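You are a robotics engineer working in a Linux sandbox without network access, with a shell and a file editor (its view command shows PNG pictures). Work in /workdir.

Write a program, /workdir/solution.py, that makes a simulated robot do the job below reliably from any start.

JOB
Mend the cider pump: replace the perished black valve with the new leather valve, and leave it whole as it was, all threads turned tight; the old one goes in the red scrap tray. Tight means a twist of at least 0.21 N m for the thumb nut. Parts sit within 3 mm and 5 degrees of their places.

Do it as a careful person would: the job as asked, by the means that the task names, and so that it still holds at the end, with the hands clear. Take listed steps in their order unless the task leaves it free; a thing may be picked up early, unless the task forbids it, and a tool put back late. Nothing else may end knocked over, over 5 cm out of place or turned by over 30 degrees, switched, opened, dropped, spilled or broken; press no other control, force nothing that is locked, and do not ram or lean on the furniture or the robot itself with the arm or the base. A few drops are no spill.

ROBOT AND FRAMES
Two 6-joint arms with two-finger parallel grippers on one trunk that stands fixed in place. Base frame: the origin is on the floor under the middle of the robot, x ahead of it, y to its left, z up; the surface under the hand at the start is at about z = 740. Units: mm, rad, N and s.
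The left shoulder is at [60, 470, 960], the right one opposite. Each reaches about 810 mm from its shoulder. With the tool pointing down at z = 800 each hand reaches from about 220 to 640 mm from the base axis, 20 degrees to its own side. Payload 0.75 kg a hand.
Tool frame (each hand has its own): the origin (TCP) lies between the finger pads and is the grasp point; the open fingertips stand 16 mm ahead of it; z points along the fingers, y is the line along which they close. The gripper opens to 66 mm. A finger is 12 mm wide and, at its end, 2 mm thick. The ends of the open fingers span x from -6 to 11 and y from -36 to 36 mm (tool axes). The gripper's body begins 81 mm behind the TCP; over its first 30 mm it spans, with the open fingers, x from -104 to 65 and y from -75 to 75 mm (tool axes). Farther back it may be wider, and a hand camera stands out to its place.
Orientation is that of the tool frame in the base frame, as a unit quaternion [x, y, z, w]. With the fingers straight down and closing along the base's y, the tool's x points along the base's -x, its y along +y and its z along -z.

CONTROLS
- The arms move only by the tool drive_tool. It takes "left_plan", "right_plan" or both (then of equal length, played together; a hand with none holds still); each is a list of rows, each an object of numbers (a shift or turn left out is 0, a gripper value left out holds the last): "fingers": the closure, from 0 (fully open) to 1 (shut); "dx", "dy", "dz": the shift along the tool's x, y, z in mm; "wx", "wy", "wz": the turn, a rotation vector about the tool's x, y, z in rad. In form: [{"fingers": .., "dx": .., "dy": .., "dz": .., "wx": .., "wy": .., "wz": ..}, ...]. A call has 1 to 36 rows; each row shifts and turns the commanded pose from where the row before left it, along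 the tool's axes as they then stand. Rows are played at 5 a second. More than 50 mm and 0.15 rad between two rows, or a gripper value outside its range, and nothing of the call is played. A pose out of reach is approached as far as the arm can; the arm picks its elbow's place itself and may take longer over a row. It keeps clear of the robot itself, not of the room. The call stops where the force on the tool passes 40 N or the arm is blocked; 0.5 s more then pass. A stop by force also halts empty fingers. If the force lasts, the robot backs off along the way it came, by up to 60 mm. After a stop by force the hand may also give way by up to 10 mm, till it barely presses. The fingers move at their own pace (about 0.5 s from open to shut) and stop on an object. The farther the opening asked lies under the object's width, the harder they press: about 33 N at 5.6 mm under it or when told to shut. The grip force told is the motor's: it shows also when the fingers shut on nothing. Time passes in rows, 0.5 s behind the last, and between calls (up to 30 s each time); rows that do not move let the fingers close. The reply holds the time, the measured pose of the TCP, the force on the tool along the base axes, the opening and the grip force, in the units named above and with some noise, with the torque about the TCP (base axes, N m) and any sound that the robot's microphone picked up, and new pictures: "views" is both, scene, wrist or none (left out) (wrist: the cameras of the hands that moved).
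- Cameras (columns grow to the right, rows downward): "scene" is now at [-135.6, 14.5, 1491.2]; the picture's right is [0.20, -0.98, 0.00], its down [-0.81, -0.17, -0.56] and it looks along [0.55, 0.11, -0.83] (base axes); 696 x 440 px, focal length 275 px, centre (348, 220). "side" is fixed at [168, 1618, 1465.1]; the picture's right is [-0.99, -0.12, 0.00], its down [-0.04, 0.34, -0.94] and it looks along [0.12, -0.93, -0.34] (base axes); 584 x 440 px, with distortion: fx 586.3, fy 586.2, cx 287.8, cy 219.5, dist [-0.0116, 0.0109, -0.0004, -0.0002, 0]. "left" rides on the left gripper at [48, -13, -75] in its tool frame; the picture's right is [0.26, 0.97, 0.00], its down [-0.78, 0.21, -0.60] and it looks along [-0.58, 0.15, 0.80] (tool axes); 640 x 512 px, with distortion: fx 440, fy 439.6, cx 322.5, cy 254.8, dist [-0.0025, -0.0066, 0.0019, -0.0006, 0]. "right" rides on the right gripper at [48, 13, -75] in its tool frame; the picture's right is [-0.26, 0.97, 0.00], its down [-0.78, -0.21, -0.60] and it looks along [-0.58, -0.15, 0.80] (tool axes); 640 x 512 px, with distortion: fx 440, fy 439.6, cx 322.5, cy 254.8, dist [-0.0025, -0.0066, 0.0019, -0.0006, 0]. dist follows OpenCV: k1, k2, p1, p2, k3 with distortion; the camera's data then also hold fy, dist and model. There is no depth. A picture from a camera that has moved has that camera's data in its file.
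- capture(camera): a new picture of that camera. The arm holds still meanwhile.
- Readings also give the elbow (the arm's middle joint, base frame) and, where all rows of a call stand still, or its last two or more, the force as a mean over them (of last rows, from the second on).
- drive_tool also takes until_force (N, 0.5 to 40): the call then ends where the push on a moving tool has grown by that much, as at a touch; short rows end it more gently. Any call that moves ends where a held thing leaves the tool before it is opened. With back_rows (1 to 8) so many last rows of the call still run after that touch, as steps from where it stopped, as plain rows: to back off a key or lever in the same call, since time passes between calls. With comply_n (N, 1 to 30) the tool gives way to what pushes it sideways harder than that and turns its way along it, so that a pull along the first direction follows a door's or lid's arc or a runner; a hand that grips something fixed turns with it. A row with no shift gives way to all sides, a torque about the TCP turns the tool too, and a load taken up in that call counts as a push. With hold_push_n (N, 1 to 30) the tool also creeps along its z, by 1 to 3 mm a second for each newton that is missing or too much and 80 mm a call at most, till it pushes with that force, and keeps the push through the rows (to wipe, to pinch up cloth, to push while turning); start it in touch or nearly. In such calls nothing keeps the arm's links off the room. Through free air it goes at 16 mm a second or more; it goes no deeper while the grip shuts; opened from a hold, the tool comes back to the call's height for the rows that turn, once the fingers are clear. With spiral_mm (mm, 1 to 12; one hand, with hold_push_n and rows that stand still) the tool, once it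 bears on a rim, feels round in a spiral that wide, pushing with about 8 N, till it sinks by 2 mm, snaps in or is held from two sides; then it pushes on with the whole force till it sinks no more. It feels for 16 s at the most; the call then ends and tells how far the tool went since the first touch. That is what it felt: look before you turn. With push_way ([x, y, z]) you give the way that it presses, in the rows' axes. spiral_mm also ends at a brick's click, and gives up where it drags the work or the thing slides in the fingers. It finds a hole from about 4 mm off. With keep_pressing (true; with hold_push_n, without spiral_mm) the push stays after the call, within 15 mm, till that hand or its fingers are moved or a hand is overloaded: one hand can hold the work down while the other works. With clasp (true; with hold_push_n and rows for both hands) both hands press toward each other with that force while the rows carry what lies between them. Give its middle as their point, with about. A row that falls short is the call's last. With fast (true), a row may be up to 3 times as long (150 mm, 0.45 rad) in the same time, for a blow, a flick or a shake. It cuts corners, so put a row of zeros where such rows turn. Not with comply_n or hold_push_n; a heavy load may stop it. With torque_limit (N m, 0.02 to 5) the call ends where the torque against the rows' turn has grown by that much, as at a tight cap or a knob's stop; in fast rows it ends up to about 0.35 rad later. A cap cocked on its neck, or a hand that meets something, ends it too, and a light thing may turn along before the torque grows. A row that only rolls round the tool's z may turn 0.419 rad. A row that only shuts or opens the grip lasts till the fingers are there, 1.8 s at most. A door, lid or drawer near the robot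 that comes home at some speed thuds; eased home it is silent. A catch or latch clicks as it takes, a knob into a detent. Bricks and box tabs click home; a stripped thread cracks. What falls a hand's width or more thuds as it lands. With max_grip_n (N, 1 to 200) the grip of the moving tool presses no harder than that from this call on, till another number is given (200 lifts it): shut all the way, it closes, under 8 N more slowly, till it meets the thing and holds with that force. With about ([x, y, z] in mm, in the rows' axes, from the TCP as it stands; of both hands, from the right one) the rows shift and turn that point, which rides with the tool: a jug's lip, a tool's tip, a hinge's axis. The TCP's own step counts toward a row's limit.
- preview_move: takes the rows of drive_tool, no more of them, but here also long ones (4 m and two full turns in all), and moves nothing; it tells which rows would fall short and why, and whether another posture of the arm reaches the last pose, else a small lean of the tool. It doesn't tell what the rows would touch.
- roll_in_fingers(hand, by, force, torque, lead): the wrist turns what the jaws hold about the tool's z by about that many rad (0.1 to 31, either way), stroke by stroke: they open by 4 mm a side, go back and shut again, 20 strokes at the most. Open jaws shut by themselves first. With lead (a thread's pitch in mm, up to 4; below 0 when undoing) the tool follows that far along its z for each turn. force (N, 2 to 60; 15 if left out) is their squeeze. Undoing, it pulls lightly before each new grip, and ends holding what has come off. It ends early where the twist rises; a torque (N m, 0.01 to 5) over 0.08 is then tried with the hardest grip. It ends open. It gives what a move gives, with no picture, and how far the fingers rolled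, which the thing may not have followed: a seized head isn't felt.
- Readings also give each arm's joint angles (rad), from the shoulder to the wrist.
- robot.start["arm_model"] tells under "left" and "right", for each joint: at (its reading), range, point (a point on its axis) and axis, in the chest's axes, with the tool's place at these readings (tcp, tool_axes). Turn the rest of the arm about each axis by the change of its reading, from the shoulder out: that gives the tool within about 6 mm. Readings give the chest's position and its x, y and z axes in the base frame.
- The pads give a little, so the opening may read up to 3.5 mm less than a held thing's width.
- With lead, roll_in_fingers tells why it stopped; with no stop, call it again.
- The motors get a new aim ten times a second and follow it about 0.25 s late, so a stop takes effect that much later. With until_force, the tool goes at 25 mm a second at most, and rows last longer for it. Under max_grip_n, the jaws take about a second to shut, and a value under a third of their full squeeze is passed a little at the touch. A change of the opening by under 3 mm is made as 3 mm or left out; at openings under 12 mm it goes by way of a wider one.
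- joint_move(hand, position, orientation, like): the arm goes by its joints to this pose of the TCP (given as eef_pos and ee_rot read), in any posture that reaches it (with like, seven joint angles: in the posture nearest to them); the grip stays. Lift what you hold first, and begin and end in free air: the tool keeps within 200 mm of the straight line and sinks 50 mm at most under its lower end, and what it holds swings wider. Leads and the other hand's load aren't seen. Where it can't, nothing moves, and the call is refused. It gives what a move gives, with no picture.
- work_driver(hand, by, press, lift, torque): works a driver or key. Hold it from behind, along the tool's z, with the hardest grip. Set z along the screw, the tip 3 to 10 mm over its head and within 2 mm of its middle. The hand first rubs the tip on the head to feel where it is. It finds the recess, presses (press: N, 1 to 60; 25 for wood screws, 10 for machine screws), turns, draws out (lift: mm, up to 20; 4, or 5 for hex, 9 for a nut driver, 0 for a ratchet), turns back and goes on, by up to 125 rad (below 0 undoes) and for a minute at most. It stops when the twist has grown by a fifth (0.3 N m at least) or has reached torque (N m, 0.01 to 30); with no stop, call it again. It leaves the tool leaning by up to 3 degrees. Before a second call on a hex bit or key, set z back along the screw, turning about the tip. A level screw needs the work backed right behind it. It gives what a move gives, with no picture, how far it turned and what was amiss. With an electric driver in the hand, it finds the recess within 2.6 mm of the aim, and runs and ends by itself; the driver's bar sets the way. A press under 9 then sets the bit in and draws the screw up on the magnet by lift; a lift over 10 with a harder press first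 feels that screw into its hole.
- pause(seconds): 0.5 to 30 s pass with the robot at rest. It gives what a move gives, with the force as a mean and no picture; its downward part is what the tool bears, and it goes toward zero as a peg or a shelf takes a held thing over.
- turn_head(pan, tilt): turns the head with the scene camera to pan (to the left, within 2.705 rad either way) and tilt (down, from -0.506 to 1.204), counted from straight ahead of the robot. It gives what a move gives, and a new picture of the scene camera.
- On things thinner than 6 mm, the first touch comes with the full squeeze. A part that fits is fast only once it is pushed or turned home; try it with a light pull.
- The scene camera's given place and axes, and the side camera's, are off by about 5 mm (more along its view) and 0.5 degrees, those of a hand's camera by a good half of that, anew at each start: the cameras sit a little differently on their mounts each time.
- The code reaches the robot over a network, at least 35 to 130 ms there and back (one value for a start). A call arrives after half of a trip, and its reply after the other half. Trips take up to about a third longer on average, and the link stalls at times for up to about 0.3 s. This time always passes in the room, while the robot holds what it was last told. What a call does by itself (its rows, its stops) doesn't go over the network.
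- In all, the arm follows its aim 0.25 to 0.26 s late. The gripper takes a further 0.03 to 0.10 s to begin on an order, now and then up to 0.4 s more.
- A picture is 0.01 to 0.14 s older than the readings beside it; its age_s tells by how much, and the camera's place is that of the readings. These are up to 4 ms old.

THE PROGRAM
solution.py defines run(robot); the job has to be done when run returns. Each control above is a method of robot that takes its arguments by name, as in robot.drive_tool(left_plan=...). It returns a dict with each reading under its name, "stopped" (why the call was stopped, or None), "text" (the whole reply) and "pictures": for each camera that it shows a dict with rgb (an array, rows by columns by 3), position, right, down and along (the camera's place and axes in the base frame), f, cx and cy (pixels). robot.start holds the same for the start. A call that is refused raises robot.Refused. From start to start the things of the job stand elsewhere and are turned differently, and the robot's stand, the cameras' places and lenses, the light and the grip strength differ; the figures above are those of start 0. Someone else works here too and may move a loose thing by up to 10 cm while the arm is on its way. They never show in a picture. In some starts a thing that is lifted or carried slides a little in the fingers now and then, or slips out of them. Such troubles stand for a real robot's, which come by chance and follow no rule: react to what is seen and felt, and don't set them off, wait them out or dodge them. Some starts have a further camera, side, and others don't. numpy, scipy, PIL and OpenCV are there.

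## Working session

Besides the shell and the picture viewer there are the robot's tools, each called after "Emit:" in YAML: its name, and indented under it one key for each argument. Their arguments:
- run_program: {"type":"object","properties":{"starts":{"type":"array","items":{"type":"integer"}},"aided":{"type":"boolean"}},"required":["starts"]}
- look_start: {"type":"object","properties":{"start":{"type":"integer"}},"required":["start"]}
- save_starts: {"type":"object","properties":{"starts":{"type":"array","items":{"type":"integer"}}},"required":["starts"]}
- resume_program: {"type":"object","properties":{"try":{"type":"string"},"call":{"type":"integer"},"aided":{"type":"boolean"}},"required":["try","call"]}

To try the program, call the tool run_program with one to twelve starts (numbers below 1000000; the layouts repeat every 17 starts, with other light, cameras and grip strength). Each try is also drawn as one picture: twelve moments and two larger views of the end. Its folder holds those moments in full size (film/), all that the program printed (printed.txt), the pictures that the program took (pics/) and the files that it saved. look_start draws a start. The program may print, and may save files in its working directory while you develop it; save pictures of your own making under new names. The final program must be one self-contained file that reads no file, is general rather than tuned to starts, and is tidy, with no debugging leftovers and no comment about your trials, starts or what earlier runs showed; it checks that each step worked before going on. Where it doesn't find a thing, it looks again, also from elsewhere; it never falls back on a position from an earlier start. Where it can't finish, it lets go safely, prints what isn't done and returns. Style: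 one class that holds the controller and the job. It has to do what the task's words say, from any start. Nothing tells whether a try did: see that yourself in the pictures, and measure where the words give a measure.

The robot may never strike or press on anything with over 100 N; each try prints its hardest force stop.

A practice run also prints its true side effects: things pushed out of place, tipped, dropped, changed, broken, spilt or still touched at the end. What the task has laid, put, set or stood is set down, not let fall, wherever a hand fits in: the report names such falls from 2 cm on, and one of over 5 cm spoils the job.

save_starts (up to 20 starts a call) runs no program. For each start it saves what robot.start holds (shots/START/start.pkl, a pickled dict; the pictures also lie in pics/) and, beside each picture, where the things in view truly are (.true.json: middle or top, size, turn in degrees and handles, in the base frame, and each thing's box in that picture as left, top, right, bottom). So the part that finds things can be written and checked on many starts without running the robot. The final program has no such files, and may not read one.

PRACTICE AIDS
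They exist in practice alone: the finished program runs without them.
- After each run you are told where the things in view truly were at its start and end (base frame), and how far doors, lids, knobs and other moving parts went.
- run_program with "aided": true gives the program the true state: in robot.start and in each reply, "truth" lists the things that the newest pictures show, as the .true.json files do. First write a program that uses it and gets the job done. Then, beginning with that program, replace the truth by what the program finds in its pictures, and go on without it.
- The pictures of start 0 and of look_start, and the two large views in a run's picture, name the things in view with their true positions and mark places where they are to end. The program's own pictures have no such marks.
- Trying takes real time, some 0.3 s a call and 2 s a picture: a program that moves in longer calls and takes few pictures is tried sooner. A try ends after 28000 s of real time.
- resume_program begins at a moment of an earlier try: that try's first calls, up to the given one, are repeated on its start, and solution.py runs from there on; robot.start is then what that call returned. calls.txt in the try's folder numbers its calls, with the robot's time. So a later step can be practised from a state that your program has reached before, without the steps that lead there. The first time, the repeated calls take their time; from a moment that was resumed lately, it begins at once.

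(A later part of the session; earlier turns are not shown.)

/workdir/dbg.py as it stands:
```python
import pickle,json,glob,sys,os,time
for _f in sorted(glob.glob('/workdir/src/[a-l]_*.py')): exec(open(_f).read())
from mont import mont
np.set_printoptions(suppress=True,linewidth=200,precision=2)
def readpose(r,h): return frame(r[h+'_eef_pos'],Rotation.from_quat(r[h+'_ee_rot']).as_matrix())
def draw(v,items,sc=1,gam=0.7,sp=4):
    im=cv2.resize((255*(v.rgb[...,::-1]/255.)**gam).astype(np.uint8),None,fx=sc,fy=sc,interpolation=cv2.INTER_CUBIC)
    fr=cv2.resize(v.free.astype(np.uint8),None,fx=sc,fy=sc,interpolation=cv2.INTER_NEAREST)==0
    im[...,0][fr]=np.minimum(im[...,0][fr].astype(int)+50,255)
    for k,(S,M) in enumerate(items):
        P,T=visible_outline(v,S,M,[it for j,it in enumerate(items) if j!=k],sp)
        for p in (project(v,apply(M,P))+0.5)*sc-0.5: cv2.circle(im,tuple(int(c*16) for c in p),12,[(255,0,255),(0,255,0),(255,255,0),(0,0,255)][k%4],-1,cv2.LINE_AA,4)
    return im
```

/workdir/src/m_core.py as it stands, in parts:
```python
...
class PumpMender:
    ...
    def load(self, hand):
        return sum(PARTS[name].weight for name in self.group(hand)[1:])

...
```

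```bash
cd /workdir && cp -r src src_c9 && grep -n "STEP" runs/041_start22/dev.txt | cut -c1-80; sed -n '/STEP 10 /,$p' runs/041_start22/dev.txt | cut -c1-170 | head -150
```

```text
1:  #0 t0 === STEP 0 search
23:  #20 t46 === STEP 1 first nut
53:  #125 t223 === STEP 2 second nut
94:  #265 t443 === STEP 3 plunger
114:  #298 t489 === STEP 4 barrel
132:  #328 t537 === STEP 5 guard
151:  #359 t582 === STEP 6 old valve
170:  #399 t630 === STEP 7 new valve
199:  #431 t674 === STEP 8 guard
228:  #464 t725 === STEP 9 barrel
264:  #515 t797 === STEP 10 plunger
294:  #563 t866 === STEP 11 second nut
315:  #594 t916 === STEP 12 first nut
334:  #632 t966 === STEP 13 first nut
360:  #743 t1151 === STEP 14 second nut
  #515 t797 === STEP 10 plunger
  #515 t797 take plunger left lean 1.00 merit 1.03 to [378.3  67.3 813. ]
  #517 t802 went right [ 300. -380. 1060.] off [-1.5  1.5 -0.5] 4s
  #520 t813 went left [249.9 256.8 906.3] off [-0.2  0.1 -0.4] 10s
  #521 t813 v77 plunger ok q0.84 c1.00 n85 d [-1.   1.2 -0.6] tilt 0.5 err [1.3 1.5 1.2] true [279.0, 281.0, 802.0] yaw 51 tilt 0
  #522 t815 settle x0 [ 0.8 -0.9  1.9] [-0.1 -0.1  0.1]
  #523 t815 v78 plunger ok q0.83 c1.00 n98 d [-0.4 -0.1 -0.4] tilt 0.3 err [1.1 1.5 0.9] true [279.0, 281.0, 802.0] yaw 51 tilt 0
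  #525 t818 settle x1 [-0.3  0.2 -0.5] [ 0.1 -0.  -0.1]
  #527 t820 clamp left plunger 34.6 33.2
  #529 t822 slide to 22 x2: 22.3 aside [-0.2  0.3  0.2] [-0.8 -3.7] F [0.5, -2.4, -9.7]
  #530 t822 v79 plunger ok q0.77 c1.00 n92 d [-0.5  0.1  0.3] tilt 0.7 err [1.3 1.6 0.5] true [279.0, 284.0, 825.0] yaw 51 tilt 0
  #532 t831 went left [ 375.5   67.4 1054. ] off [-0.8 -0.3 -3.1] 9s
  #533 t831 v80 plunger ok q0.91 c1.00 n92 d [0.3 0.  0.4] tilt 0.5 err [0.3 0.2 0.8] true [373.0, 69.0, 972.0] yaw 15 tilt 1
  #534 t836 went right [ 288.  -132.3 1031.1] off [2.2 0.1 0.1] 5s
  #535 t836 v81 foot ok q0.87 c0.66 n526 d [0.5 1.  0.6] tilt 0.3 
  #535 t836 v81 plunger ok q0.79 c0.58 n329 d [-1.3  0.1 -1.1] tilt 1.6 err [1.  0.6 0.5] true [373.0, 70.0, 970.0] yaw 15 tilt 1
  #537 t841 went right [ 455.6  -90.3 1004.1] off [-0.5 -0.7  2.8] 5s
  #538 t841 v82 foot ok q0.88 c0.62 n400 d [ 0.2 -0.7  0.7] tilt 0.2 
  #538 t841 v82 plunger ok q0.78 c0.57 n320 d [ 0.5  0.6 -0.2] tilt 1.4 err [0.2 1.3 0.2] true [374.0, 70.0, 969.0] yaw 15 tilt 1
  #538 t841 gate plunger (68, 60, 52, 'foot')
  #541 t845 slide to 70 x3: 70.0 aside [ 0.2 -1.2 -0.1] [0.2 0.3] F [-1.6, 3.2, -4.5]
  #547 t851 settle x6 [-0.5  0.1 -1.2] [ 0.2 -1.  -0.1]
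  #554 t858 slide to 52 x7: 54.1 aside [-1.2 -1.2 -0.5] [-1.4 -1.3] F [-0.8, -0.6, 2.3]
  #555 t858 v83 foot ok q0.85 c0.67 n358 d [-0.5  0.1 -0.6] tilt 0.3 
  #555 t858 v83 head ok q0.80 c0.55 n206 d [-1.3 -0.2  1. ] tilt 2.7 err [ 0.2  2.1 -0.7] true [360.0, 59.0, 907.0] yaw -59 tilt 3
  #555 t858 rise 58.4
  #559 t862 slide to -2 x4: 51.7 aside [-0.3  0.5 -0.7] [-8.2 -1.4] F [-5.7, 8.0, 9.7]
  #563 t866 v84 foot ok q0.84 c0.65 n538 d [1.  0.1 0.6] tilt 0.2 
  #563 t866 v84 plunger ok q0.94 c1.00 n41 d [-8.1 -2.3  0.4] tilt 0.1 err [ 1.  -1.   0.9] true [374.0, 69.0, 875.0] yaw 10 tilt 0
Done: put back the plunger with the head
  #563 t866 === STEP 11 second nut
  #563 t866 turning True left span 0.9 lean 0.04
  #563 t866 turning True right span 0.6 lean 0.19
  #563 t866 take second nut left lean 0.04 merit 1.01 to [408.   17.3 903. ]
  #565 t875 went right [ 300. -380. 1060.] off [0.5 0.  0.6] 5s
  #567 t881 went left [382.3 240.4 793.1] off [-1.5 -0.5 -0.1] 7s
  #568 t881 v85 second nut ok q0.80 c0.82 n117 d [-3.3 -0.1 -1.6] tilt 0.3 err [ 0.   0.5 -0.5] true [375.0, 240.0, 749.0] yaw 117 tilt 0
  #569 t883 settle x0 [0.5 0.5 0.3] [-0.2 -0.   0.3]
  #570 t883 v86 second nut ok q0.75 c0.81 n130 d [-0.5  0.5  0.6] tilt 0.4 err [-0.5  0.9  0.1] true [375.0, 240.0, 749.0] yaw 117 tilt 0
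  #572 t886 settle x1 [-0.   0.3 -1.1] [-0.  -0.1  0.4]
  #574 t887 clamp left second nut 27.0 32.6
  #578 t891 slide to 22 x4: 24.2 aside [0.4 0.3 0.3] [-0.9  0.4] F [3.9, -3.7, -5.0]
  #579 t891 v87 second nut ok q0.87 c0.76 n97 d [-0.1 -1.1 -1.1] tilt 0.9 err [ 0.2 -0.8 -0.7] true [376.0, 240.0, 773.0] yaw 117 tilt 1
  #582 t902 went left [407.1  17.7 945.1] off [-0.9  3.4 -4.8] 11s
  #583 t902 v88 second nut ok q0.87 c0.81 n98 d [ 0.5 -0.2 -1.2] tilt 1.2 err [ 3.8 -5.5  5.9] true [400.0, 28.0, 920.0] yaw -169 tilt 3
  #584 t902 v89 foot ok q0.64 c0.63 n281 d [ 0.8 -1.3 -0.3] tilt 0.4 
  #584 t902 v89 second nut ok q0.86 c0.77 n98 d [ 0.2 -0.1 -0.1] tilt 1.5 err [ 1.1 -0.1 -2.3] true [403.0, 23.0, 928.0] yaw -169 tilt 1
  #585 t904 settle x0 [0.2 0.  0.2] [-0.  -0.2  0.2]
  #589 t908 slide to -5 x4: -2.5 aside [0.  0.1 0.1] [-0.4  0. ] F [1.8, -1.6, 10.5]
  #592 t913 pull False -0.3 27.0
Done: start the second nut on its rod
  #594 t916 === STEP 12 first nut
  #594 t916 turning True left span 1.1 lean 0.00
  #594 t916 take first nut left lean 0.00 merit 1.04 to [349.2 117.2 903. ]
  #598 t929 went left [445.6 198.9 791.9] off [0.3 0.7 1.7] 9s
  #599 t929 v90 first nut ok q0.71 c0.92 n111 d [-0.7 -1.  -3.3] tilt 0.4 err [ 1.3 -0.4 -3.4] true [440.0, 200.0, 749.0] yaw 171 tilt 0
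  #600 t930 settle x0 [-0.4  0.9  0.5] [0.3 0.3 0.2]
  #601 t930 v91 first nut ok q0.71 c0.89 n130 d [-0.4 -0.1  0.2] tilt 0.4 err [ 0.9 -0.5 -3.3] true [440.0, 200.0, 749.0] yaw 171 tilt 0
  #604 t934 settle x2 [ 0.9 -0.2  0.7] [-0.2 -0.3 -0.3]
  #606 t936 clamp left first nut 26.6 32.5
  #610 t940 slide to 22 x4: 21.6 aside [-0.1 -0.1 -0.3] [ 0.3 -0.7] F [4.7, -2.1, -4.2]
  #611 t940 v92 first nut ok q0.72 c0.75 n97 d [-0.6  0.5  2.1] tilt 0.5 err [ 0.4 -0.6 -1.5] true [439.0, 201.0, 771.0] yaw 172 tilt 0
  #614 t946 went left [349.3 117.3 940.3] off [ 0.4  0.9 -1.3] 6s
  #615 t946 v93 first nut ok q0.93 c0.62 n96 d [-0.  -0.1 -0.1] tilt 0.5 err [-0.1 -0.2 -1.5] true [346.0, 120.0, 932.0] yaw -153 tilt 0
  #616 t946 v94 foot ok q0.66 c0.53 n446 d [-1.4  1.2 -0.3] tilt 0.2 
  #616 t946 v94 first nut ok q0.94 c0.62 n96 d [ 0.2  0.  -0. ] tilt 0.6 err [ 1.4 -0.7 -1.3] true [346.0, 120.0, 932.0] yaw -153 tilt 0
  #623 t954 settle x6 [ 0.2  0.3 -0. ] [ 0.  -0.2 -0.1]
  #627 t958 slide to -5 x4: -1.3 aside [0.7 0.  0.3] [-0.5  0.3] F [0.2, 1.3, 11.9]
  #630 t963 pull False 0.1 25.1
Done: start the first nut on its rod
  #632 t966 === STEP 13 first nut
  #632 t966 turning False left span 1.3 lean 0.00
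  #634 t971 went left [348.8 116.9 955. ] off [0.2 0.2 2.4] 3s
  #635 t971 v95 foot ok q0.61 c0.54 n472 d [-0.6 -0.  -1. ] tilt 0.5 
  #636 t972 settle x0 [ 0.9 -0.9  0.4] [-0.1  0.  -0.1]
  #637 t972 v96 foot ok q0.62 c0.58 n478 d [ 0.   0.7 -0.2] tilt 0.2 
  #638 t974 settle x0 [ 0.2  0.  -0.9] [-0.1 -0.2 -0. ]
  #640 t976 clamp left first nut 26.6 33.7
  #655 t1004 v97 foot ok q0.78 c0.50 n529 d [-0.5 -1.8  0.2] tilt 0.4 
  #661 t1012 settle x5 [0.4 0.1 0.1] [-0.  -0.2 -0.1]
  #663 t1014 clamp left first nut 25.1 32.3
  #678 t1042 v98 foot ok q0.77 c0.50 n535 d [ 0.8 -0.2 -0. ] tilt 0.2 
  #680 t1047 settle x1 [-0.1  0.3  1. ] [ 0.3  0.  -0.1]
  #682 t1049 clamp left first nut 27.0 32.9
  #697 t1076 v99 foot ok q0.77 c0.50 n551 d [-0.3 -0.3  0.1] tilt 0.1 
  #698 t1080 settle x0 [ 0.2 -0.  -0.2] [-0.3 -0.   0.4]
  #700 t1082 clamp left first nut 25.1 33.1
  #715 t1111 v100 foot ok q0.77 c0.50 n553 d [0.1 0.5 0.3] tilt 0.2 
  #716 t1115 settle x0 [ 0.6 -0.6  0.9] [-0.1  0.1  0.1]
  #718 t1117 clamp left first nut 26.6 33.2
  #725 STOP stopped in row 4 (left hand): the torque grew by the amount asked; the commanded pose is now the measured one
  #727 t1132 v101 foot ok q0.66 c0.53 n596 d [-0.8  0.1  1.3] tilt 0.1 
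  #736 t1144 settle x8 [ 0.7 -1.4 -0.9] [ 1.5  0.2 -0.2]
  #738 t1146 clamp left first nut 25.1 32.7
  #740 t1147 wring 0.35 x3 25.1
Done: tighten the first nut
  #743 t1151 === STEP 14 second nut
  #743 t1151 turning False left span 1.0 lean 0.04
  #746 t1158 went left [407.5  18.8 955. ] off [1.6 1.3 7.8] 5s
  #747 t1158 v102 foot ok q0.64 c0.75 n206 d [-3.1  2.1 -0.5] tilt 0.8 
  #748 t1160 settle x0 [ 0.4 -0.5 -1.6] [0.2 0.1 0. ]
  #749 t1160 v103 foot ok q0.61 c0.79 n283 d [ 1.6 -2.  -1.1] tilt 0.7 
  #754 t1166 settle x4 [ 0.4 -0.3 -1.1] [ 0.1  0.2 -0.1]
  #756 t1168 clamp left second nut 26.6 32.2
  #761 t1174 v104 foot ok q0.60 c0.54 n334 d [-1.2 -1.9 -1. ] tilt 0.7 
  #770 t1200 settle x8 [ -2.7  -5.1 -15.2] [   3.6    3.8 -168.6]
  #775 t1210 v105 foot BAD q0.49 c0.50 n189 d [-10.1  -1.3   1.9] tilt 1.5 
  #775 t1210 v105 foot ok q0.51 c0.49 n192 d [-7.4 -6.9  1.3] tilt 3.5 
  #775 t1210 v105 second nut ok q0.87 c0.69 n115 d [-0.3 -2.1 -5.7] tilt 1.3 err [ 1.2 -1.3 -5.1] true [393.0, 18.0, 911.0] yaw 117 tilt 0
  #775 t1210 clamp left second nut 38.0 0.0
  #775 t1210 RECOVER foot ['ution.py", line 1882, in clamp', 'ution.py", line 1462, in clamp']
  #779 t1218 went left [ 183.   108.8 1100.9] off [ 234.6  -61.9 -166. ] 6s
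  #780 t1218 v106 foot BAD q0.28 c0.32 n258 d [332.8 191.8 743.2] tilt 3.4 
  #782 t1231 went left [ 116.   110.  1100.9] off [ 424.6  208.2 -177.6] 13s
  #783 t1231 v107 foot BAD q0.32 c0.00 n308 d [578.9 694.1 723.9] tilt 6.4 
  #785 t1239 went left [ 281.1   86.1 1100.9] off [ 331.2  171.9 -127.5] 7s
  #786 t1239 v108 foot BAD q0.34 c0.03 n472 d [582.  697.2 772.1] tilt 2.2 
  #787 t1244 went left [ 300.  380. 1060.] off [ 210.3  -18.3 -119.4] 6s
  #788 t1248 went right [ 115.3 -108.6 1095.8] off [-4.6 -0.6 -0.4] 3s
  #789 t1248 v109 foot ok q0.85 c0.60 n532 d [369.3  68.8 741.2] tilt 0.2 
  #790 t1257 went right [ 300. -380. 1060.] off [-1.3 -0.5  0. ] 9s
  #792 t1260 went left [ 245.    95.  1030.6] off [326.4 249.4 -46.5] 3s
  #793 t1260 v110 foot BAD q0.00 c1.00 n0 d [0. 0. 0.] tilt 0.0 
  #793 t1260 v110 foot BAD q0.00 c1.00 n0 d [0. 0. 0.] tilt 0.0 
  #794 t1262 went left [ 300.  380. 1060.] off [ 195.6  -15.  -104.3] 2s
  #795 t1265 went right [ 280.6  -84.6 1095.8] off [-0.1  0.7 -0.1] 3s
  #796 t1265 v111 foot ok q0.88 c0.69 n382 d [369.1  70.7 739.7] tilt 1.5 
  #797 t1273 went right [ 300. -380. 1060.] off [ 1.8 -0.6  0.3] 8s
  #799 t1276 went left [ 244.8   96.8 1030.6] off [305.7 254.  -35.4] 3s
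  #800 t1276 v112 foot BAD q0.00 c1.00 n0 d [0. 0. 0.] tilt 0.0 
  #800 t1276 v112 foot BAD q0.00 c1.00 n0 d [0. 0. 0.] tilt 0.0 
  #801 t1278 went left [ 109.5  352.3 1100.9] off [ 367.2   16.5 -134.4] 2s
  #802 t1278 v113 foot BAD q0.32 c0.00 n334 d [519.7 730.6 726. ] tilt 0.7 
  #804 t1284 went left [ 280.8  336.3 1100.9] off [ 206.1   15.6 -132.7] 6s
  #805 t1284 v114 foot BAD q0.30 c0.01 n334 d [589.7 688.8 721.8] tilt 0.5 
  #806 t1289 went left [ 300.  380. 1060.] off [175.4  -3.6 -92.4] 5s
  #807 t1292 went right [ 109.2 -350.8 1095.8] off [-0.5 -2.5  0.3] 2s
  #808 t1292 v115 foot BAD q0.43 c0.01 n63 d [584.2  70.  738.2] tilt 2.4 
  #809 t1299 went right [ 280.7 -334.8 1095.8] off [-0.5  1.7  1.7] 7s
  #810 t1299 v116 foot BAD q0.27 c0.03 n472 d [ 478.8 -228.3  751.6] tilt 2.8 
  #811 t1305 went right [ 300. -380. 1060.] off [-1.   0.7  1.4] 6s
  #813 t1308 went left [ 224.7  100.9 1033.1] off [307.1 265.4 -27.5] 3s
  #814 t1308 v117 foot BAD q0.31 c0.00 n490 d [587.2 662.9 720.9] tilt 4.9 
  #815 t1314 went left [ 157.1   99.4 1033.1] off [300.3 282.8 -54.5] 5s
  #816 t1314 v118 foot BAD q0.24 c0.00 n300 d [553.6 628.1 730.7] tilt 4.7 
  #818 t1320 went left [ 323.2   80.8 1033.1] off [208.4 282.5  -5.6] 6s
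  #819 t1320 v119 foot BAD q0.26 c0.00 n538 d [573.  671.  721.2] tilt 3.5 
  #820 t1325 went left [ 300.  380. 1060.] off [115.5  18.5 -63.6] 6s
  #821 t1328 went right [ 156.3  -97.6 1028. ] off [-0.6 -0.5 -0.2] 3s
  #822 t1328 v120 foot ok q0.82 c0.61 n596 d [369.1  68.4 741.2] tilt 0.4 
```

```bash
cd /workdir && cat show.py trk.py t26.py t38.py jumps.py; ls runs/041_start22; head -c 1500 runs/041_start22/printed.txt
```

```text
# show.py RUN cols scale [idx...] : logged views with the fitted outlines
from dbg import *
sys.modules["__main__"].Record=Record
def views(run):
    L=pickle.load(open(glob.glob('/workdir/runs/'+run+'*')[0]+'/log.pkl','rb'));out=[]
    for e in L['log']:
        v=Record(**e);v.rgb=cv2.imdecode(v.jpg,1);v.tone=cv2.GaussianBlur(16*np.sqrt(v.rgb.astype(np.float32)),(0,0),0.7);v.clues=None
        v.free=np.zeros(v.rgb.shape[:2],bool);v.free[5:-5,5:-5]=True;mask_fingers(v,v.mount,v.width);out.append(v)
    return out
def marked(v,sc=1):
    if not v.fits: return draw(v,[],sc)
    v.pose=v.fits[-1][3]
    return draw(v,[(PARTS[n].solids if isinstance(al,bool) else al,v.pose@inverse(vp)@p) for n,al,p,vp,*_ in v.fits],sc,sp=7)
if __name__=='__main__':
    V=views(sys.argv[1]);idx=[int(a) for a in sys.argv[4:]] or range(len(V))
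    mont([marked(V[i]) for i in idx],'v/m1.png',int(sys.argv[2]),float(sys.argv[3]),[f'{i} {V[i].h} {V[i].tag}' for i in idx])
# trk.py RUN [names]: where things truly were at each view, changes only
import pickle,glob,sys
for d in sorted(glob.glob('/workdir/runs/'+sys.argv[1]+'*')):
  L=pickle.load(open(d+'/log.pkl','rb'));print(d[14:],'marks',{k:v[0] for k,v in L['marks'].items()})
  for nm in sys.argv[2:] or ['foot']:
    last=None;out=[]
    for i,e in enumerate(L['log']):
        T=[o for o in e['truth'] or [] if nm in o['name'] and 'centre' in o]
        if not T: continue
        c=[tuple(round(a) for a in (*o['centre'],o['yaw'],o['tilt'])) for o in T]
        if last is None or len(c)!=len(last) or max(abs(a-b) for p,q in zip(c,last) for a,b in zip(p,q))>1: out.append('v%d%s %s'%(i,e['tag'],' '.join(str(p).replace(' ','') for p in c)));last=c
    print('  ',nm,' | '.join(out))
from dbg import *
sys.modules['__main__'].Record=Record
L=pickle.load(open(glob.glob('runs/'+sys.argv[1]+'*')[0]+'/log.pkl','rb'))
a,b=int(sys.argv[2]),int(sys.argv[3]);q0=None
for c in L['calls']:
    if not a<=c['n']<=b: continue
    if q0 is None: q0=c['q'];print(q0)
    print(c['n'],c['h'][0],'dq',((c['q']-q0)*1000).round(0),'e',((c['aim']-c['q'])*1000).round(0),'F',c['F'].round(0),'M',c['M'].round(2),'z%.1f w%.1f'%(c['tool'][2,3],c['w']),'S' if c['stop'] else '')
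from show import *
V=views(sys.argv[1])
def shape(v):
    back=inverse(v.world['foot']);return [s for m in ('foot','barrel','head') for s in placed(PARTS[m].solids,back@v.world[m])]
ims=[]
for i in map(int,sys.argv[2:]):
    v=V[i];name=[f for f in v.fits if 'nut' in f[0]][-1][0];v.pose=v.fits[0][3]
    oth=[(PARTS[n].solids,P) for n,P in v.world.items() if n not in('foot','barrel','head','dish')]+[(t.solids,P) for t,P in v.hiding]
    f=fit(v,shape(v),v.world['foot'],firmness(25,25,.1,.1),oth,21)
    n=fit(v,NUT,v.world[name],firmness(2.5,4,.02,.001),[(PARTS[k].solids,P) for k,P in v.world.items() if k not in(name,'dish')],30)
    rel=inverse(f.pose)@n.pose;R=v.world['foot'][:3,:3]
    T=[o for o in v.truth if 'centre' in o];F=[o for o in T if o['name']=='cider pump foot'][0]
    N=min([o for o in T if o['name']=='thumb nut'],key=lambda o:np.linalg.norm(n.pose[:3,3]-o['centre']))
    print(i,name,'q %.2f n%d'%(f.quality,f.count),'seen',(R@rel[:3,3]).round(1),'model',(v.world[name][:3,3]-v.world['foot'][:3,3]).round(1),'true',np.subtract(N['centre'],[*F['centre'][:2],749]),'sd',np.sqrt(np.diag(carried(n.pose[:3,3]-apply(f.pose,middle_of(shape(v))))@np.linalg.inv(f.weight)@carried(n.pose[:3,3]-apply(f.pose,middle_of(shape(v)))).T))[:3].round(2),np.sqrt(np.diag(np.linalg.inv(n.weight)))[:3].round(2))
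    ims.append(draw(v,[(shape(v),f.pose),(NUT,n.pose)],1,sp=5))
mont(ims,'v/m1.png',2,1.0,sys.argv[2:])
# jumps.py RUNPREFIX : things that moved between two sightings while no hand had them
from dbg import *
sys.modules['__main__'].Record=Record
N={'pump plunger':'plunger','cider pump foot':'foot','copper barrel':'barrel','valve guard':'guard','perished black valve':'old valve','new leather valve':'new valve','red scrap tray':'tray','white spares dish':'dish'}
for d in sorted(glob.glob('runs/'+sys.argv[1]+'*')):
    L=pickle.load(open(d+'/log.pkl','rb'));last={};out=[]
    for i,e in enumerate(L['log']):
        for o in e['truth'] or []:
            if 'centre' not in o or o['name'] in('pump head','plunger grip'): continue
            c=np.array(o['centre']);n=N.get(o['name'],o['name'])
            if n=='thumb nut':
                k=[k for k in ('first nut','second nut') if k in e['world']]
                if not k: continue
                n=min(k,key=lambda k:np.linalg.norm(e['world'][k][:2,3]-c[:2]))
            par=e['parents'].get(n,'table')
            if n in last and last[n][1]==par and par in('table','tray') and np.linalg.norm(c-last[n][0])>7 and not any(n in c_['held'] for c_ in L['calls'] if int(last[n][2][1:])<c_['n']<int(e['tag'][1:])):
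                out.append('%s %s..%s %s->%s t%d'%(n,last[n][2],e['tag'],last[n][0].astype(int),c.astype(int),o['tilt']))
            last[n]=(c,par,e['tag'])
    print(d[5:],{k:v[0] for k,v in L['marks'].items()});[print('    ',o) for o in out]
    for l in open(d+'/dev.txt'):
        if 'STOP' in l and 'torque' not in l or 'SOUND' in l: print('   ',l[:110].rstrip())
calls.txt
dev.txt
film
film.png
log.pkl
pics
printed.txt
solution.py
t1382 #130 t237 RECOVER foot ['on.py", line 1442, in approach', 'ution.py", line 1137, in sight'] | #775 t1210 RECOVER foot ['ution.py", line 1882, in clamp', 'ution.py", line 1462, in clamp'] | Stopped, as I cannot find the foot. Not done: tighten the second nut | steps done: 14
```

```bash
cd /workdir && python3 t26.py 041_start22 752 776; sed -n '757,775p' runs/041_start22/calls.txt | cut -c1-200
```

```text
[0.89 0.87 0.66 0.03 1.63 0.41]
752 l dq [0. 0. 0. 0. 0. 0.] e [  0. -20.  29.   4. -13.  -7.] F [ 6. -7.  3.] M [ 0.18  0.08 -0.01] z925.2 w38.4 
753 l dq [0. 0. 0. 0. 0. 0.] e [ -0. -21.  32.   4. -15.  -7.] F [ 4. -5.  2.] M [0.17 0.07 0.01] z925.2 w38.4 
754 l dq [ 0. -2.  8. -0. -6. -0.] e [ -0. -18.  26.   4. -11.  -7.] F [ 6. -6.  2.] M [ 0.15  0.03 -0.02] z924.1 w38.4 
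755 l dq [-1. -2.  6.  2. -1. -1.] e [  1. -21.  21.   2. -10.  -7.] F [ 4. -5.  0.] M [0.09 0.08 0.03] z924.4 w38.4 
756 l dq [  3.  -6.  13.  -2. -10.   4.] e [ -3. -17.  13.   7.  -1. -12.] F [  8. -11.   0.] M [0.15 0.   0.04] z924.8 w26.6 
757 l dq [  -5.   -9.   21.   -1.   11. -938.] e [  5. -14.   6.   6. -22. -70.] F [-5.  7.  3.] M [ 0.03 -0.03  0.49] z924.2 w24.7 
758 l dq [  -5.  -11.   24.   -1.    8. -938.] e [  5. -12.   3.   6. -19. 930.] F [ 4. -6.  2.] M [ 0.15  0.05 -0.02] z923.9 w35.3 
759 l dq [    5.    25.   -72.     0.    63. -1926.] e [ -5. -48.  99.   4. -74. 919.] F [-7.  9. -2.] M [-0.15 -0.01  0.03] z932.3 w35.3 
760 l dq [    1.    26.   -73.     0.    63. -1926.] e [ -1. -49. 100.   4. -74. 919.] F [ 4. -4.  2.] M [ 0.14  0.06 -0.01] z932.0 w38.4 
762 l dq [   3.   35.  -71.   -0.   61. -926.] e [ -1. -66.  96.  -3. -72. 924.] F [ 6. -8.  0.] M [0.01 0.04 0.02] z926.2 w38.4 
763 l dq [   -3.   194.  -397.    14.   279. -1348.] e [ -28. -186.  373.   69. -246. 1085.] F [-3.  3.  1.] M [-0.01 -0.12  0.02] z931.3 w38.4 
764 l dq [   10.   181.  -368.   -50.   275. -1837.] e [ -47.  -94.  195.  144. -116. 1473.] F [ 2. -3.  2.] M [ 0.22  0.14 -0.02] z930.1 w38.4 
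765 l dq [   16.   179.  -331.   -57.   260. -2023.] e [ -59.  -84.  139.  166.  -90. 1535.] F [ 7. -8. -2.] M [0.16 0.02 0.02] z920.9 w38.4 
766 l dq [   16.   180.  -395.   -65.   298. -2325.] e [ -70.  -75.  171.  200. -119. 1784.] F [-2.  2.  1.] M [-0.09 -0.08 -0.02] z938.6 w38.4 
767 l dq [    8.   -45.    68.   -70.   -86. -3418.] e [ -54.  165. -289.  183.  273. 2805.] F [ 20. -24.   2.] M [ 0.03 -0.04  0.5 ] z931.2 w38.8 
768 l dq [    3.   188.  -425.   -39.   308. -2368.] e [   21.  -301.   608.   -28.  -445. -3143.] F [-2.  0.  1.] M [-0.08 -0.14  0.01] z942.6 w38.4 
769 l dq [   33.   134.  -298.  -121.   215. -3463.] e [ -77. -166.  369.  236. -173. 2838.] F [ 0. -0.  1.] M [-0.15  0.01 -0.02] z937.9 w38.4 
770 l dq [   34.   143.  -317.  -119.   241. -3326.] e [   69.  -108.   229.  -168.  -139. -2176.] F [-1.  1.  1.] M [-0.19 -0.17  0.02] z937.7 w38.4 
771 l dq [   88.  -135.   214.  -200.  -145. -1046.] e [  -58.   209.  -420.    84.   338. -2283.] F [-1. -0. -2.] M [-0.01 -0.19 -0.06] z940.1 w38.4 
772 l dq [   81.  -136.   219.  -200.  -150. -1038.] e [  -51.   210.  -425.    85.   344. -2292.] F [ 3. -4. -0.] M [-0.19  0.01 -0.02] z939.3 w0.0 
773 l dq [   80.  -135.   217.  -198.  -147. -1039.] e [  -50.   210.  -423.    82.   341. -2290.] F [ 2. -3.  0.] M [-0.09 -0.16 -0.04] z939.4 w38.0 
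774 l dq [ 112.  149. -398. -303.  286.  826.] e [  -26.  -335.   571.   110.  -362. -1883.] F [-1.  0.  2.] M [-0.09 -0.12 -0.05] z964.2 w38.0 
776 l dq [ 111.  151. -373. -295.  292. 1039.] e [  -6. -151.  247.    8. -131. -183.] F [-2.  4. -0.] M [-0.07 -0.13 -0.05] z954.3 w38.0 
757 1168.9 s drive_tool
758 1170.8 s drive_tool
759 1172.0 s drive_tool
760 1173.6 s drive_tool
761 1173.7 s capture
762 1179.7 s drive_tool
763 1181.9 s drive_tool
764 1184.4 s drive_tool
765 1188.0 s drive_tool
766 1191.7 s drive_tool
767 1194.1 s drive_tool
768 1196.5 s drive_tool
769 1199.0 s drive_tool
770 1200.1 s drive_tool
771 1204.0 s drive_tool
772 1205.1 s drive_tool
773 1206.1 s drive_tool
774 1209.5 s drive_tool
775 1209.6 s capture
```

```bash
cd /workdir && sed -n '/STEP 2 /,/STEP 3 /p' runs/041_start22/dev.txt | cut -c1-150 | head -16; echo; sed -n '/STEP 13 /,$p' runs/041_start30/dev.txt | cut -c1-150 | head -70
```

```text
  #125 t223 === STEP 2 second nut
  #125 t223 turning False left span 1.0 lean 0.04
  #129 t237 went left [411.4  20.1 948. ] off [ 0.1 -0.8  8.7] 11s
  #130 t237 v17 foot BAD q0.17 c0.05 n151 d [-0.   0.6 10.2] tilt 2.0 
  #130 t237 v17 foot BAD q0.34 c0.05 n222 d [ 12.1 -20.3  14.3] tilt 1.6 
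  #130 t237 RECOVER foot ['on.py", line 1442, in approach', 'ution.py", line 1137, in sight']
  #133 t243 went left [ 194.5  104.5 1100.9] off [ 0.3  2.4 -2.5] 3s
  #134 t243 v18 foot ok q0.82 c0.62 n628 d [382.   68.8 739.8] tilt 0.3 
  #135 t250 went left [ 257.4   93.8 1030.6] off [ 0.6 -0.4 -1.3] 7s
  #136 t250 v19 foot ok q0.79 c0.65 n773 d [ 0.6 -1.2 -1. ] tilt 0.5 
  #136 t250 turning False left span 1.0 lean 0.04
  #138 t256 went left [412.2  20.8 948. ] off [-1.6 -0.7  1.9] 3s
  #139 t256 v20 foot ok q0.63 c0.59 n120 d [-1.3 -4.  -3.2] tilt 0.4 
  #143 t261 settle x3 [-0.7  0.3 -1.8] [0.4 0.5 0.1]
  #144 t261 v21 foot ok q0.66 c0.54 n115 d [0.3 1.4 1.5] tilt 0.2 
  #146 t264 settle x1 [-0.1  0.3 -1.1] [ 0.  -0.1  0.2]

  #630 t942 === STEP 13 first nut
  #630 t942 turning False left span 1.2 lean 0.00
  #632 t947 went left [376.3   7.6 955. ] off [ 1.1 -0.6  5.8] 3s
  #633 t947 v91 foot ok q0.72 c0.70 n450 d [ 0.2 -0.1  0. ] tilt 0.1 
  #634 t948 settle x0 [-1.  -0.9  0.7] [-0.1  0.1 -0.2]
  #635 t948 v92 foot ok q0.75 c0.71 n454 d [-0.5  0.3  0. ] tilt 0.2 
  #637 t951 settle x1 [ 0.4 -0.1 -0.2] [ 0.3 -0.2 -0.1]
  #639 t953 clamp left first nut 25.1 33.2
  #654 t979 v93 foot ok q0.74 c0.59 n514 d [ 0.4  0.1 -0. ] tilt 0.4 
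  #661 t989 settle x6 [ 0.  -0.1 -1.6] [ 0.1 -0.1 -0.3]
  #663 t991 clamp left first nut 26.7 33.3
  #678 t1017 v94 foot ok q0.76 c0.64 n537 d [-0.1 -0.4  0.1] tilt 0.2 
  #681 t1022 settle x2 [0.3 0.2 0.2] [ 0.3 -0.2 -0.3]
  #683 t1024 clamp left first nut 25.4 32.6
  #698 t1052 v95 foot ok q0.75 c0.63 n550 d [-0.1 -0.4  0.1] tilt 0.2 
  #704 t1060 settle x5 [ 0.1 -0.9  0.2] [-0.4 -0.4 -0.2]
  #706 t1062 clamp left first nut 27.0 32.6
  #721 t1088 v96 foot ok q0.75 c0.65 n544 d [-0.2 -0.2 -0.1] tilt 0.1 
  #727 t1097 settle x5 [ 0.4 -0.2  0.8] [ 0.2 -0.1  0. ]
  #729 t1099 clamp left first nut 26.7 33.1
  #742 STOP stopped in row 3 (left hand): the torque grew by the amount asked; the commanded pose is now the measured one
  #744 t1126 v97 foot ok q0.70 c0.61 n475 d [-0.6  0.4  0.9] tilt 0.2 
  #753 t1136 settle x8 [-1.   0.6 -3.6] [1.1 1.  0.1]
  #755 t1138 clamp left first nut 26.7 32.9
  #759 t1141 wring 0.39 x5 26.7
Done: tighten the first nut
  #762 t1144 === STEP 14 second nut
  #762 t1144 turning False right span 1.2 lean 0.00
  #764 t1149 went left [ 300.  380. 1060.] off [-0.5 -1.5 -1.3] 4s
  #765 t1155 went right [460.2 -72.  955. ] off [-0.1  0.4  1.7] 6s
  #766 t1155 v98 foot ok q0.72 c0.70 n483 d [ 0.2 -0.3  1.5] tilt 1.0 
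  #768 t1158 settle x1 [ 0.2 -0.9 -2.2] [-0.2  0.4 -0. ]
  #769 t1158 v99 foot ok q0.70 c0.71 n498 d [ 1.4 -0.7  0.5] tilt 0.7 
  #771 t1161 settle x1 [ 0.2 -0.5  0.8] [-0.2  0.1  0.1]
  #773 t1163 clamp right second nut 27.0 32.5
  #780 STOP stopped in row 3 (right hand): the held thing left the tool; the commanded pose is now the measured one
  #782 t1178 RECOVER foot ['ion.py", line 1750, in tighten', 'ution.py", line 1668, in twist']
  #785 t1185 went right [ 232.5  -65.4 1095.4] off [ 0.5 -2.9  4. ] 5s
  #786 t1185 v100 foot ok q0.78 c0.70 n544 d [428.5 -34.8 740.1] tilt 0.7 
  #787 t1192 went right [ 306.1  -55.2 1025.1] off [0.4 0.1 1.7] 7s
  #788 t1192 v101 foot ok q0.76 c0.69 n693 d [-0.2 -0.8 -1.3] tilt 0.9 
  #788 t1192 turning False right span 1.1 lean 0.00
  #791 t1198 went right [469.3 -72.4 954.3] off [-0.1  1.4  3.4] 4s
  #792 t1198 v102 foot ok q0.55 c0.86 n173 d [ 0.  -1.6 -1.1] tilt 0.5 
  #794 t1201 settle x1 [ 1.3 -0.5 -1.7] [-0.2 -0.4 -0. ]
  #795 t1201 v103 foot ok q0.58 c0.84 n179 d [ 0.7 -0.5 -1.9] tilt 0.2 
  #804 t1211 settle x8 [-0.7 -1.  -3.1] [-0.2 -0.  -0.1]
  #806 t1213 clamp right second nut 25.1 33.3
Stopped, as a pose is out of the reach of the right arm. Not done: tighten the second nut
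  #810 t1220 went right [ 300. -380. 1060.] off [-1.3 -0.  -2. ] 4s
```

```bash
cd /workdir && cat runs/*/printed.txt | grep -i -E "short|commanded|not played|could not|blocked|gave|reach" | sed -E 's/[-0-9.]+/N/g' | cut -c1-260 | sort | uniq -c | sort -rn | head -30
```

```text
      3 tN #N tN RECOVER foot | Stopped, as I find no clear way for the right handN Not done: lift off the barrel, plunger and head; take out  | The right hand could not be cleared: foot | steps done: N
      2 ['stopped', 'text', 'left hand would fall short', 'truth', 'pictures']
      2 ['stopped', 'text', 'every row is in reach', 'truth', 'pictures']
      2 N N N every row is in reach
      1 touch tN [N N N] F [N, N, N] M [N, N, N] w N g N stopped in row N (left hand): the force on the tool changed by as much as was asked; the commanded pose now lies on the row's line, as far along as the tool got 
      1 tN Stopped, as I find no clear way for the left handN Not done: lift off the barrel, plunger and head; take out t | The left hand could not be cleared: I find no clear way for the left hand | steps done: N
      1 tN #N tN RECOVER foot | Stopped, as a pose is out of the reach of the right armN Not done: take off the second nut; lift off the barre | steps done: N
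      1 tN #N tN RECOVER foot | Stopped, as I find no clear way for the right handN Not done: lift off the barrel, plunger and head | The right hand could not be cleared: foot | steps done: N
      1 tN #N tN RECOVER foot ['ionNpy", line N, in tighten', 'utionNpy", line N, in twist'] | Stopped, as a pose is out of the reach of the right armN Not done: tighten the second nut | steps done: N
      1 stroke N tN [N N N] F [N, N, N] M [N, N, N] w N g N stopped in row N (left hand): the held thing left the tool; the commanded pose is now the measured one 
      1 stroke N N tN [N N N] F [N, N, N] M [N, N, N] w N g N stopped in row N (left hand): the torque grew by the amount asked; the commanded pose is now the measured one 
      1 stopped in row N (left hand): the force on the tool passed its limit at N N (the readings are from after the stop); the commanded pose is now the measured one
      1 open tN [N N N] F [N, N, N] M [N, N, N] w N g N stopped in row N (left hand): the arm was blocked (hand on the robot's body); the commanded pose is now the measured one 
      1 every row is in reach
      1 down tN [N N N] F [N, N, N] M [N, N, N] w N g N stopped in row N (left hand): the force on the tool changed by as much as was asked; the commanded pose now lies on the row's line, as far along as the tool got 
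      1 down tN [ N  N  N] F [N, N, N] M [N, N, N] w N g N stopped in row N (right hand): the force on the tool changed by as much as was asked; the commanded pose now lies on the row's line, as far along as the tool got 
      1 N N N left hand would fall short: row N, N, N, N, N, N, N, N (row N: the arm would meet the robot's body; short by N mm and N rad; no clear posture reaches the last pose from here; it does with the tool turned by [N, N, N] rad about the base axes)
      1 N N N left hand would fall short: row N, N, N, N, N, N (row N: the arm would meet the robot's body; short by N mm and N rad; no clear posture reaches the last pose from here; it does with the tool turned by [N, N, N] rad about the base axes)
      1  tN [N N N] F [N, N, N] M [N, N, N] w N g N stopped in row N (left hand): the force on the tool passed its limit at N N (the readings are from after the stop); the commanded pose is now the measured one 
```

```bash
cd /workdir && python3 - <<'E'
import pickle
S=pickle.load(open('shots/0/start.pkl','rb'))
print(S.keys()); print(S['text'][:1500]); print(S['arm_model']['left']['range'])
E
grep -l "allow a turn" runs/*/printed.txt | head -3; grep -h -B12 -A6 "allow a turn" runs/012*/printed.txt | head -60 | cut -c1-300
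```

```text
dict_keys(['stopped', 'text', 'time', 'left_eef_pos', 'left_ee_rot', 'left_contact_force', 'left_wrist_torque', 'left_width', 'left_gripper_force', 'left_joint angles', 'left_elbow', 'right_eef_pos', 'right_ee_rot', 'right_contact_force', 'right_wrist_torque', 'right_width', 'right_gripper_force', 'right_joint angles', 'right_elbow', 'chest position', 'chest axes', 'head pan, tilt', 'pictures', 'arm_model'])
time: 0.0
left_eef_pos: [269.1, 106.3, 1115.8]
left_ee_rot: [0.002, 1.0, 0.007, -0.004]
left_contact_force: [1.0, 0.2, 0.2]
left_wrist_torque: [0.01, -0.04, 0.0]
left_width: 65.9
left_gripper_force: 0.0
left_joint angles: [1.049, 0.255, 0.0, 1.045, 0.0, 1.857, 1.045]
left_elbow: [127.0, 354.0, 1234.9]
right_eef_pos: [279.4, -71.2, 1083.3]
right_ee_rot: [-0.002, 1.0, -0.007, -0.004]
right_contact_force: [0.0, 0.3, 0.0]
right_wrist_torque: [-0.01, -0.01, 0.01]
right_width: 65.9
right_gripper_force: 0.1
right_joint angles: [1.068, 0.375, 0.0, 0.976, 0.0, 1.806, 1.063]
right_elbow: [139.9, -324.7, 1217.1]
chest position: [-0.2, -0.1, 960.0]
chest axes: [[1.0, -0.0002, 0.0], [0.0002, 1.0, 0.0], [0.0, 0.0, 1.0]]
head pan, tilt: [0.201, 0.981]
[[-3.05433, 3.05433], [-1.81514, 1.22173], [0.0, 0.0], [0.03491, 3.10669], [-3.05433, 3.05433], [-1.8326, 2.19911], [-3.05433, 3.05433]]
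runs/002_start0/printed.txt
runs/012_start9/printed.txt
runs/013_start9/printed.txt
left_gripper_force: 32.4
left_joint angles: [0.749, 0.316, 0.0, 1.632, -0.026, 1.176, -0.74]
left_elbow: [170.0, 368.0, 1226.9]
right_eef_pos: [297.2, -379.5, 1049.9]
right_ee_rot: [0.0, 1.0, 0.007, 0.001]
right_contact_force: [-0.4, -0.2, -0.2]
right_mean force: [-0.28, -0.43, 0.18]
right_wrist_torque: [-0.01, 0.01, -0.01]
right_width: 65.9
right_gripper_force: 0.0
right_joint angles: [0.354, -0.351, 0.0, 1.962, 0.012, 1.524, 0.353]
right_elbow: [16.0, -486.0, 1261.8]
left joints allow a turn about the tool's z of: [2.269, -3.84]
chest position: [0.0, 0.1, 959.9]
chest axes: [[1.0, 0.0, 0.0], [0.0, 1.0, 0.0], [0.0, 0.0, 1.0]]
```

```bash
cd /workdir && for r in 040_start0 041_start{20,22,25,26,30,33}; do echo "== $r"; sed -n '/STEP 10 /,/STEP 11 /p' runs/$r/dev.txt | grep -A14 -m1 "gate plunger" | grep -v "foot ok" | cut -c1-150; done
```

```text
== 040_start0
  #758 t1174 gate plunger (68, 52, 'foot')
  #761 t1178 slide to 70 x3: 68.5 aside [-0.5 -0.7 -0.2] [ 0.7 -0.4] F [-2.7, 5.5, -5.0]
  #766 t1183 settle x5 [-0.1  0.  -0.4] [-0.6 -0.5 -0. ]
  #772 t1190 slide to 52 x6: 52.9 aside [-1.3 -0.8 -0.9] [-1.7 -0.7] F [-2.2, 2.9, -2.9]
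  #773 t1190 v80 head ok q0.79 c0.69 n243 d [-1.4 -0.5  0.6] tilt 3.5 err [ 1.   0.3 -0.7] true [372.0, 69.0, 906.0] yaw -106 tilt 4
  #773 t1190 rise 57.8
  #783 t1201 slide to -6 x10: 0.1 aside [0.3 0.1 0.3] [-3.3  1.6] F [-1.9, 2.9, 4.5]
  #787 t1205 v81 plunger ok q0.93 c1.00 n41 d [-3.8  0.8  0.6] tilt 0.0 err [-0.6  0.2  1.1] true [389.0, 63.0, 875.0] yaw -108 tilt 0
Done: put back the plunger with the head
  #787 t1205 === STEP 11 second nut
== 041_start20
  #578 t890 gate plunger (68, 60, 52, 'foot')
  #582 t895 slide to 70 x4: 68.6 aside [ 0.4 -1.1 -0.1] [0.4 0.9] F [-2.5, -7.8, -5.8]
  #588 t901 settle x6 [ 0.5 -0.2 -0.6] [ 0.6 -1.3 -0.4]
  #592 t905 slide to 52 x4: 51.1 aside [ 1.3 -1.5 -0.5] [0.1 0.4] F [-3.0, -7.7, -5.6]
  #593 t905 v89 head ok q0.82 c0.62 n169 d [-0.1 -0.5 -1.2] tilt 1.4 err [ 0.4 -0.9 -1.2] true [387.0, -81.0, 903.0] yaw -61 tilt 1
  #593 t905 rise 51.5
  #605 t918 slide to -2 x12: 0.2 aside [ 0.6 -0.8 -0.6] [-2.2 -0.4] F [-2.3, -5.6, 1.9]
  #609 t921 v90 plunger BAD q0.89 c1.00 n16 d [-1.6 -1.7 -0. ] tilt 0.0 err [ 1.6 -2.3  0.5] true [402.0, -72.0, 875.0] yaw -60 tilt 0
  #609 t921 RECOVER foot ['ion.py", line 1519, in release', 'ution.py", line 1147, in sight']
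  #613 t929 went left [ 300.  380. 1060.] off [ 0.  -0.5 -0.4] 3s
  #614 t933 went right [ 213.6 -104.8 1098. ] off [-0.2  0.5  1. ] 3s
  #616 t941 went right [ 275.4  -91.9 1027.6] off [ 1.5 -0.   0.4] 8s
== 041_start22
  #538 t841 gate plunger (68, 60, 52, 'foot')
  #541 t845 slide to 70 x3: 70.0 aside [ 0.2 -1.2 -0.1] [0.2 0.3] F [-1.6, 3.2, -4.5]
  #547 t851 settle x6 [-0.5  0.1 -1.2] [ 0.2 -1.  -0.1]
  #554 t858 slide to 52 x7: 54.1 aside [-1.2 -1.2 -0.5] [-1.4 -1.3] F [-0.8, -0.6, 2.3]
  #555 t858 v83 head ok q0.80 c0.55 n206 d [-1.3 -0.2  1. ] tilt 2.7 err [ 0.2  2.1 -0.7] true [360.0, 59.0, 907.0] yaw -59 tilt 3
  #555 t858 rise 58.4
  #559 t862 slide to -2 x4: 51.7 aside [-0.3  0.5 -0.7] [-8.2 -1.4] F [-5.7, 8.0, 9.7]
  #563 t866 v84 plunger ok q0.94 c1.00 n41 d [-8.1 -2.3  0.4] tilt 0.1 err [ 1.  -1.   0.9] true [374.0, 69.0, 875.0] yaw 10 tilt 0
Done: put back the plunger with the head
  #563 t866 === STEP 11 second nut
== 041_start25
  #629 t890 gate plunger (68, 60, 52, 'foot')
  #633 t894 slide to 70 x4: 70.0 aside [-1.2 -0.4 -0.9] [-0.6 -1.8] F [0.4, -0.3, -6.5]
  #639 t900 settle x6 [-0.7  0.1 -0.4] [-1.  -0.5 -0.7]
  #649 t910 slide to 52 x10: 51.2 aside [-1.2 -0.6 -0.8] [-0.5 -0.3] F [-2.3, 6.9, -2.5]
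  #650 t910 v85 head ok q0.87 c0.66 n195 d [ 1.2 -0.7 13.2] tilt 1.4 err [1.7 0.6 0.4] true [396.0, 55.0, 915.0] yaw -77 tilt 4
  #650 t910 rise 66.0
  #655 t916 slide to 78 x5: 78.1 aside [ 0.3  0.1 -0.1] [0.5 0.1] F [4.5, -6.9, -6.9]
  #656 t916 v86 plunger ok q0.88 c0.71 n258 d [ 1.1 -0.3 -0.8] tilt 1.0 err [ 1.3  0.4 -0.2] true [413.0, 61.0, 953.0] yaw -78 tilt 0
  #658 t922 went right [ 460.  -102.8 1003.4] off [-0.4 -0.   3.5] 6s
  #659 t922 v87 plunger ok q0.88 c0.54 n317 d [-0.1 -0.   0.5] tilt 0.8 err [ 0.3 -0.   0.9] true [413.0, 61.0, 954.0] yaw -78 tilt 1
  #660 t923 slide to 70 x1: 69.4 aside [-0.1 -0.  -1. ] [-0.2  0.4] F [-1.2, 4.6, -5.2]
  #666 t929 settle x6 [ 0.4  0.8 -1.1] [-0.4 -0.1 -0.2]
== 041_start26
  #523 t849 gate plunger (68, 60, 52, 'foot')
  #526 t853 slide to 70 x3: 69.5 aside [-0.5 -1.4 -0.8] [ 0.7 -0.1] F [-2.4, 3.5, -5.3]
  #532 t859 settle x6 [-0.6  0.  -0.8] [-0.9 -1.3 -0.4]
  #540 t868 slide to 52 x8: 51.4 aside [-1.1 -0.2 -0.1] [-2.4 -1. ] F [1.0, -5.3, -2.5]
  #541 t868 v79 head ok q0.81 c0.63 n182 d [-1.9 -0.2 11.7] tilt 3.2 err [0.  0.7 1.6] true [359.0, 114.0, 913.0] yaw -83 tilt 3
  #541 t868 rise 67.0
  #544 t871 slide to 78 x3: 77.1 aside [0.8 0.2 0.8] [-0.5 -0.4] F [1.2, -5.5, -9.0]
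  #545 t871 v80 plunger ok q0.87 c0.67 n270 d [-1.4 -2.2  2.8] tilt 1.5 err [-0.7 -1.5  2.3] true [376.0, 117.0, 953.0] yaw -86 tilt 1
  #546 t875 went right [ 213.8 -106.3 1067.8] off [-0.5 -0.2 -0.1] 4s
  #547 t875 v81 plunger ok q0.64 c0.58 n249 d [-0.3  0.5 -0.6] tilt 1.6 err [-1.  -1.4  2.2] true [376.0, 117.0, 954.0] yaw -86 tilt 1
  #549 t878 slide to 70 x2: 70.3 aside [-0.  -0.2 -0.1] [-0.7  0.2] F [-1.8, 2.9, -4.5]
  #552 t881 settle x3 [ 0.2  0.3 -0. ] [-0.2 -0.4 -0.2]
== 041_start30
  #528 t810 gate plunger (68, 60, 52, 'foot')
  #532 t814 slide to 70 x4: 70.6 aside [ 1.1 -0.4  0.3] [-1.   0.2] F [2.7, 1.8, -5.8]
  #538 t820 settle x6 [-0.8 -0.9 -0.1] [ 0.9 -0.5  0. ]
  #545 t828 slide to 52 x7: 52.2 aside [ 0.7 -0.2 -0.6] [-0.2 -1.6] F [3.7, 2.6, -2.9]
  #546 t828 v79 head ok q0.70 c0.69 n278 d [-0.1 -1.9  4.5] tilt 2.0 err [-0.2  0.1 -1.4] true [408.0, -47.0, 909.0] yaw -44 tilt 2
  #546 t828 rise 59.1
  #557 t839 slide to -2 x11: 1.8 aside [ 0.9 -0.6 -0.3] [-0.3 -2.3] F [-5.2, -6.5, 3.6]
  #561 t843 v80 plunger ok q0.69 c1.00 n49 d [-0.6 -2.5  0.7] tilt 0.0 err [-0.4 -0.2  0.2] true [420.0, -34.0, 876.0] yaw -43 tilt 1
Done: put back the plunger with the head
  #561 t843 === STEP 11 second nut
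== 041_start33
  #541 t898 gate plunger (68, 60, 52, 'foot')
  #544 t902 slide to 70 x3: 70.2 aside [ 1.6 -0.1  0.4] [ 0.1 -0.9] F [-0.6, -2.4, -2.8]
  #550 t909 settle x6 [-0.9 -0.6 -2. ] [ 1.7  0.7 -0.1]
  #555 t914 slide to 52 x5: 50.2 aside [1.9 0.1 0.2] [-0.  -0.5] F [-1.7, -4.2, -4.0]
  #556 t914 v82 head ok q0.73 c0.60 n271 d [-0.1 -1.  -0.6] tilt 2.5 err [ 0.7  0.3 -0.4] true [294.0, 81.0, 901.0] yaw -130 tilt 2
  #556 t914 rise 52.6
  #570 t930 slide to -2 x14: 1.1 aside [ 0.2  0.2 -0.2] [-1. -3.] F [-2.6, -3.9, 5.1]
  #574 t934 v83 plunger ok q0.96 c1.00 n41 d [-0.2 -3.6  0.2] tilt 0.0 err [ 0.8  0.4 -0.3] true [308.0, 69.0, 876.0] yaw -130 tilt 0
Done: put back the plunger with the head
  #574 t934 === STEP 11 second nut
```

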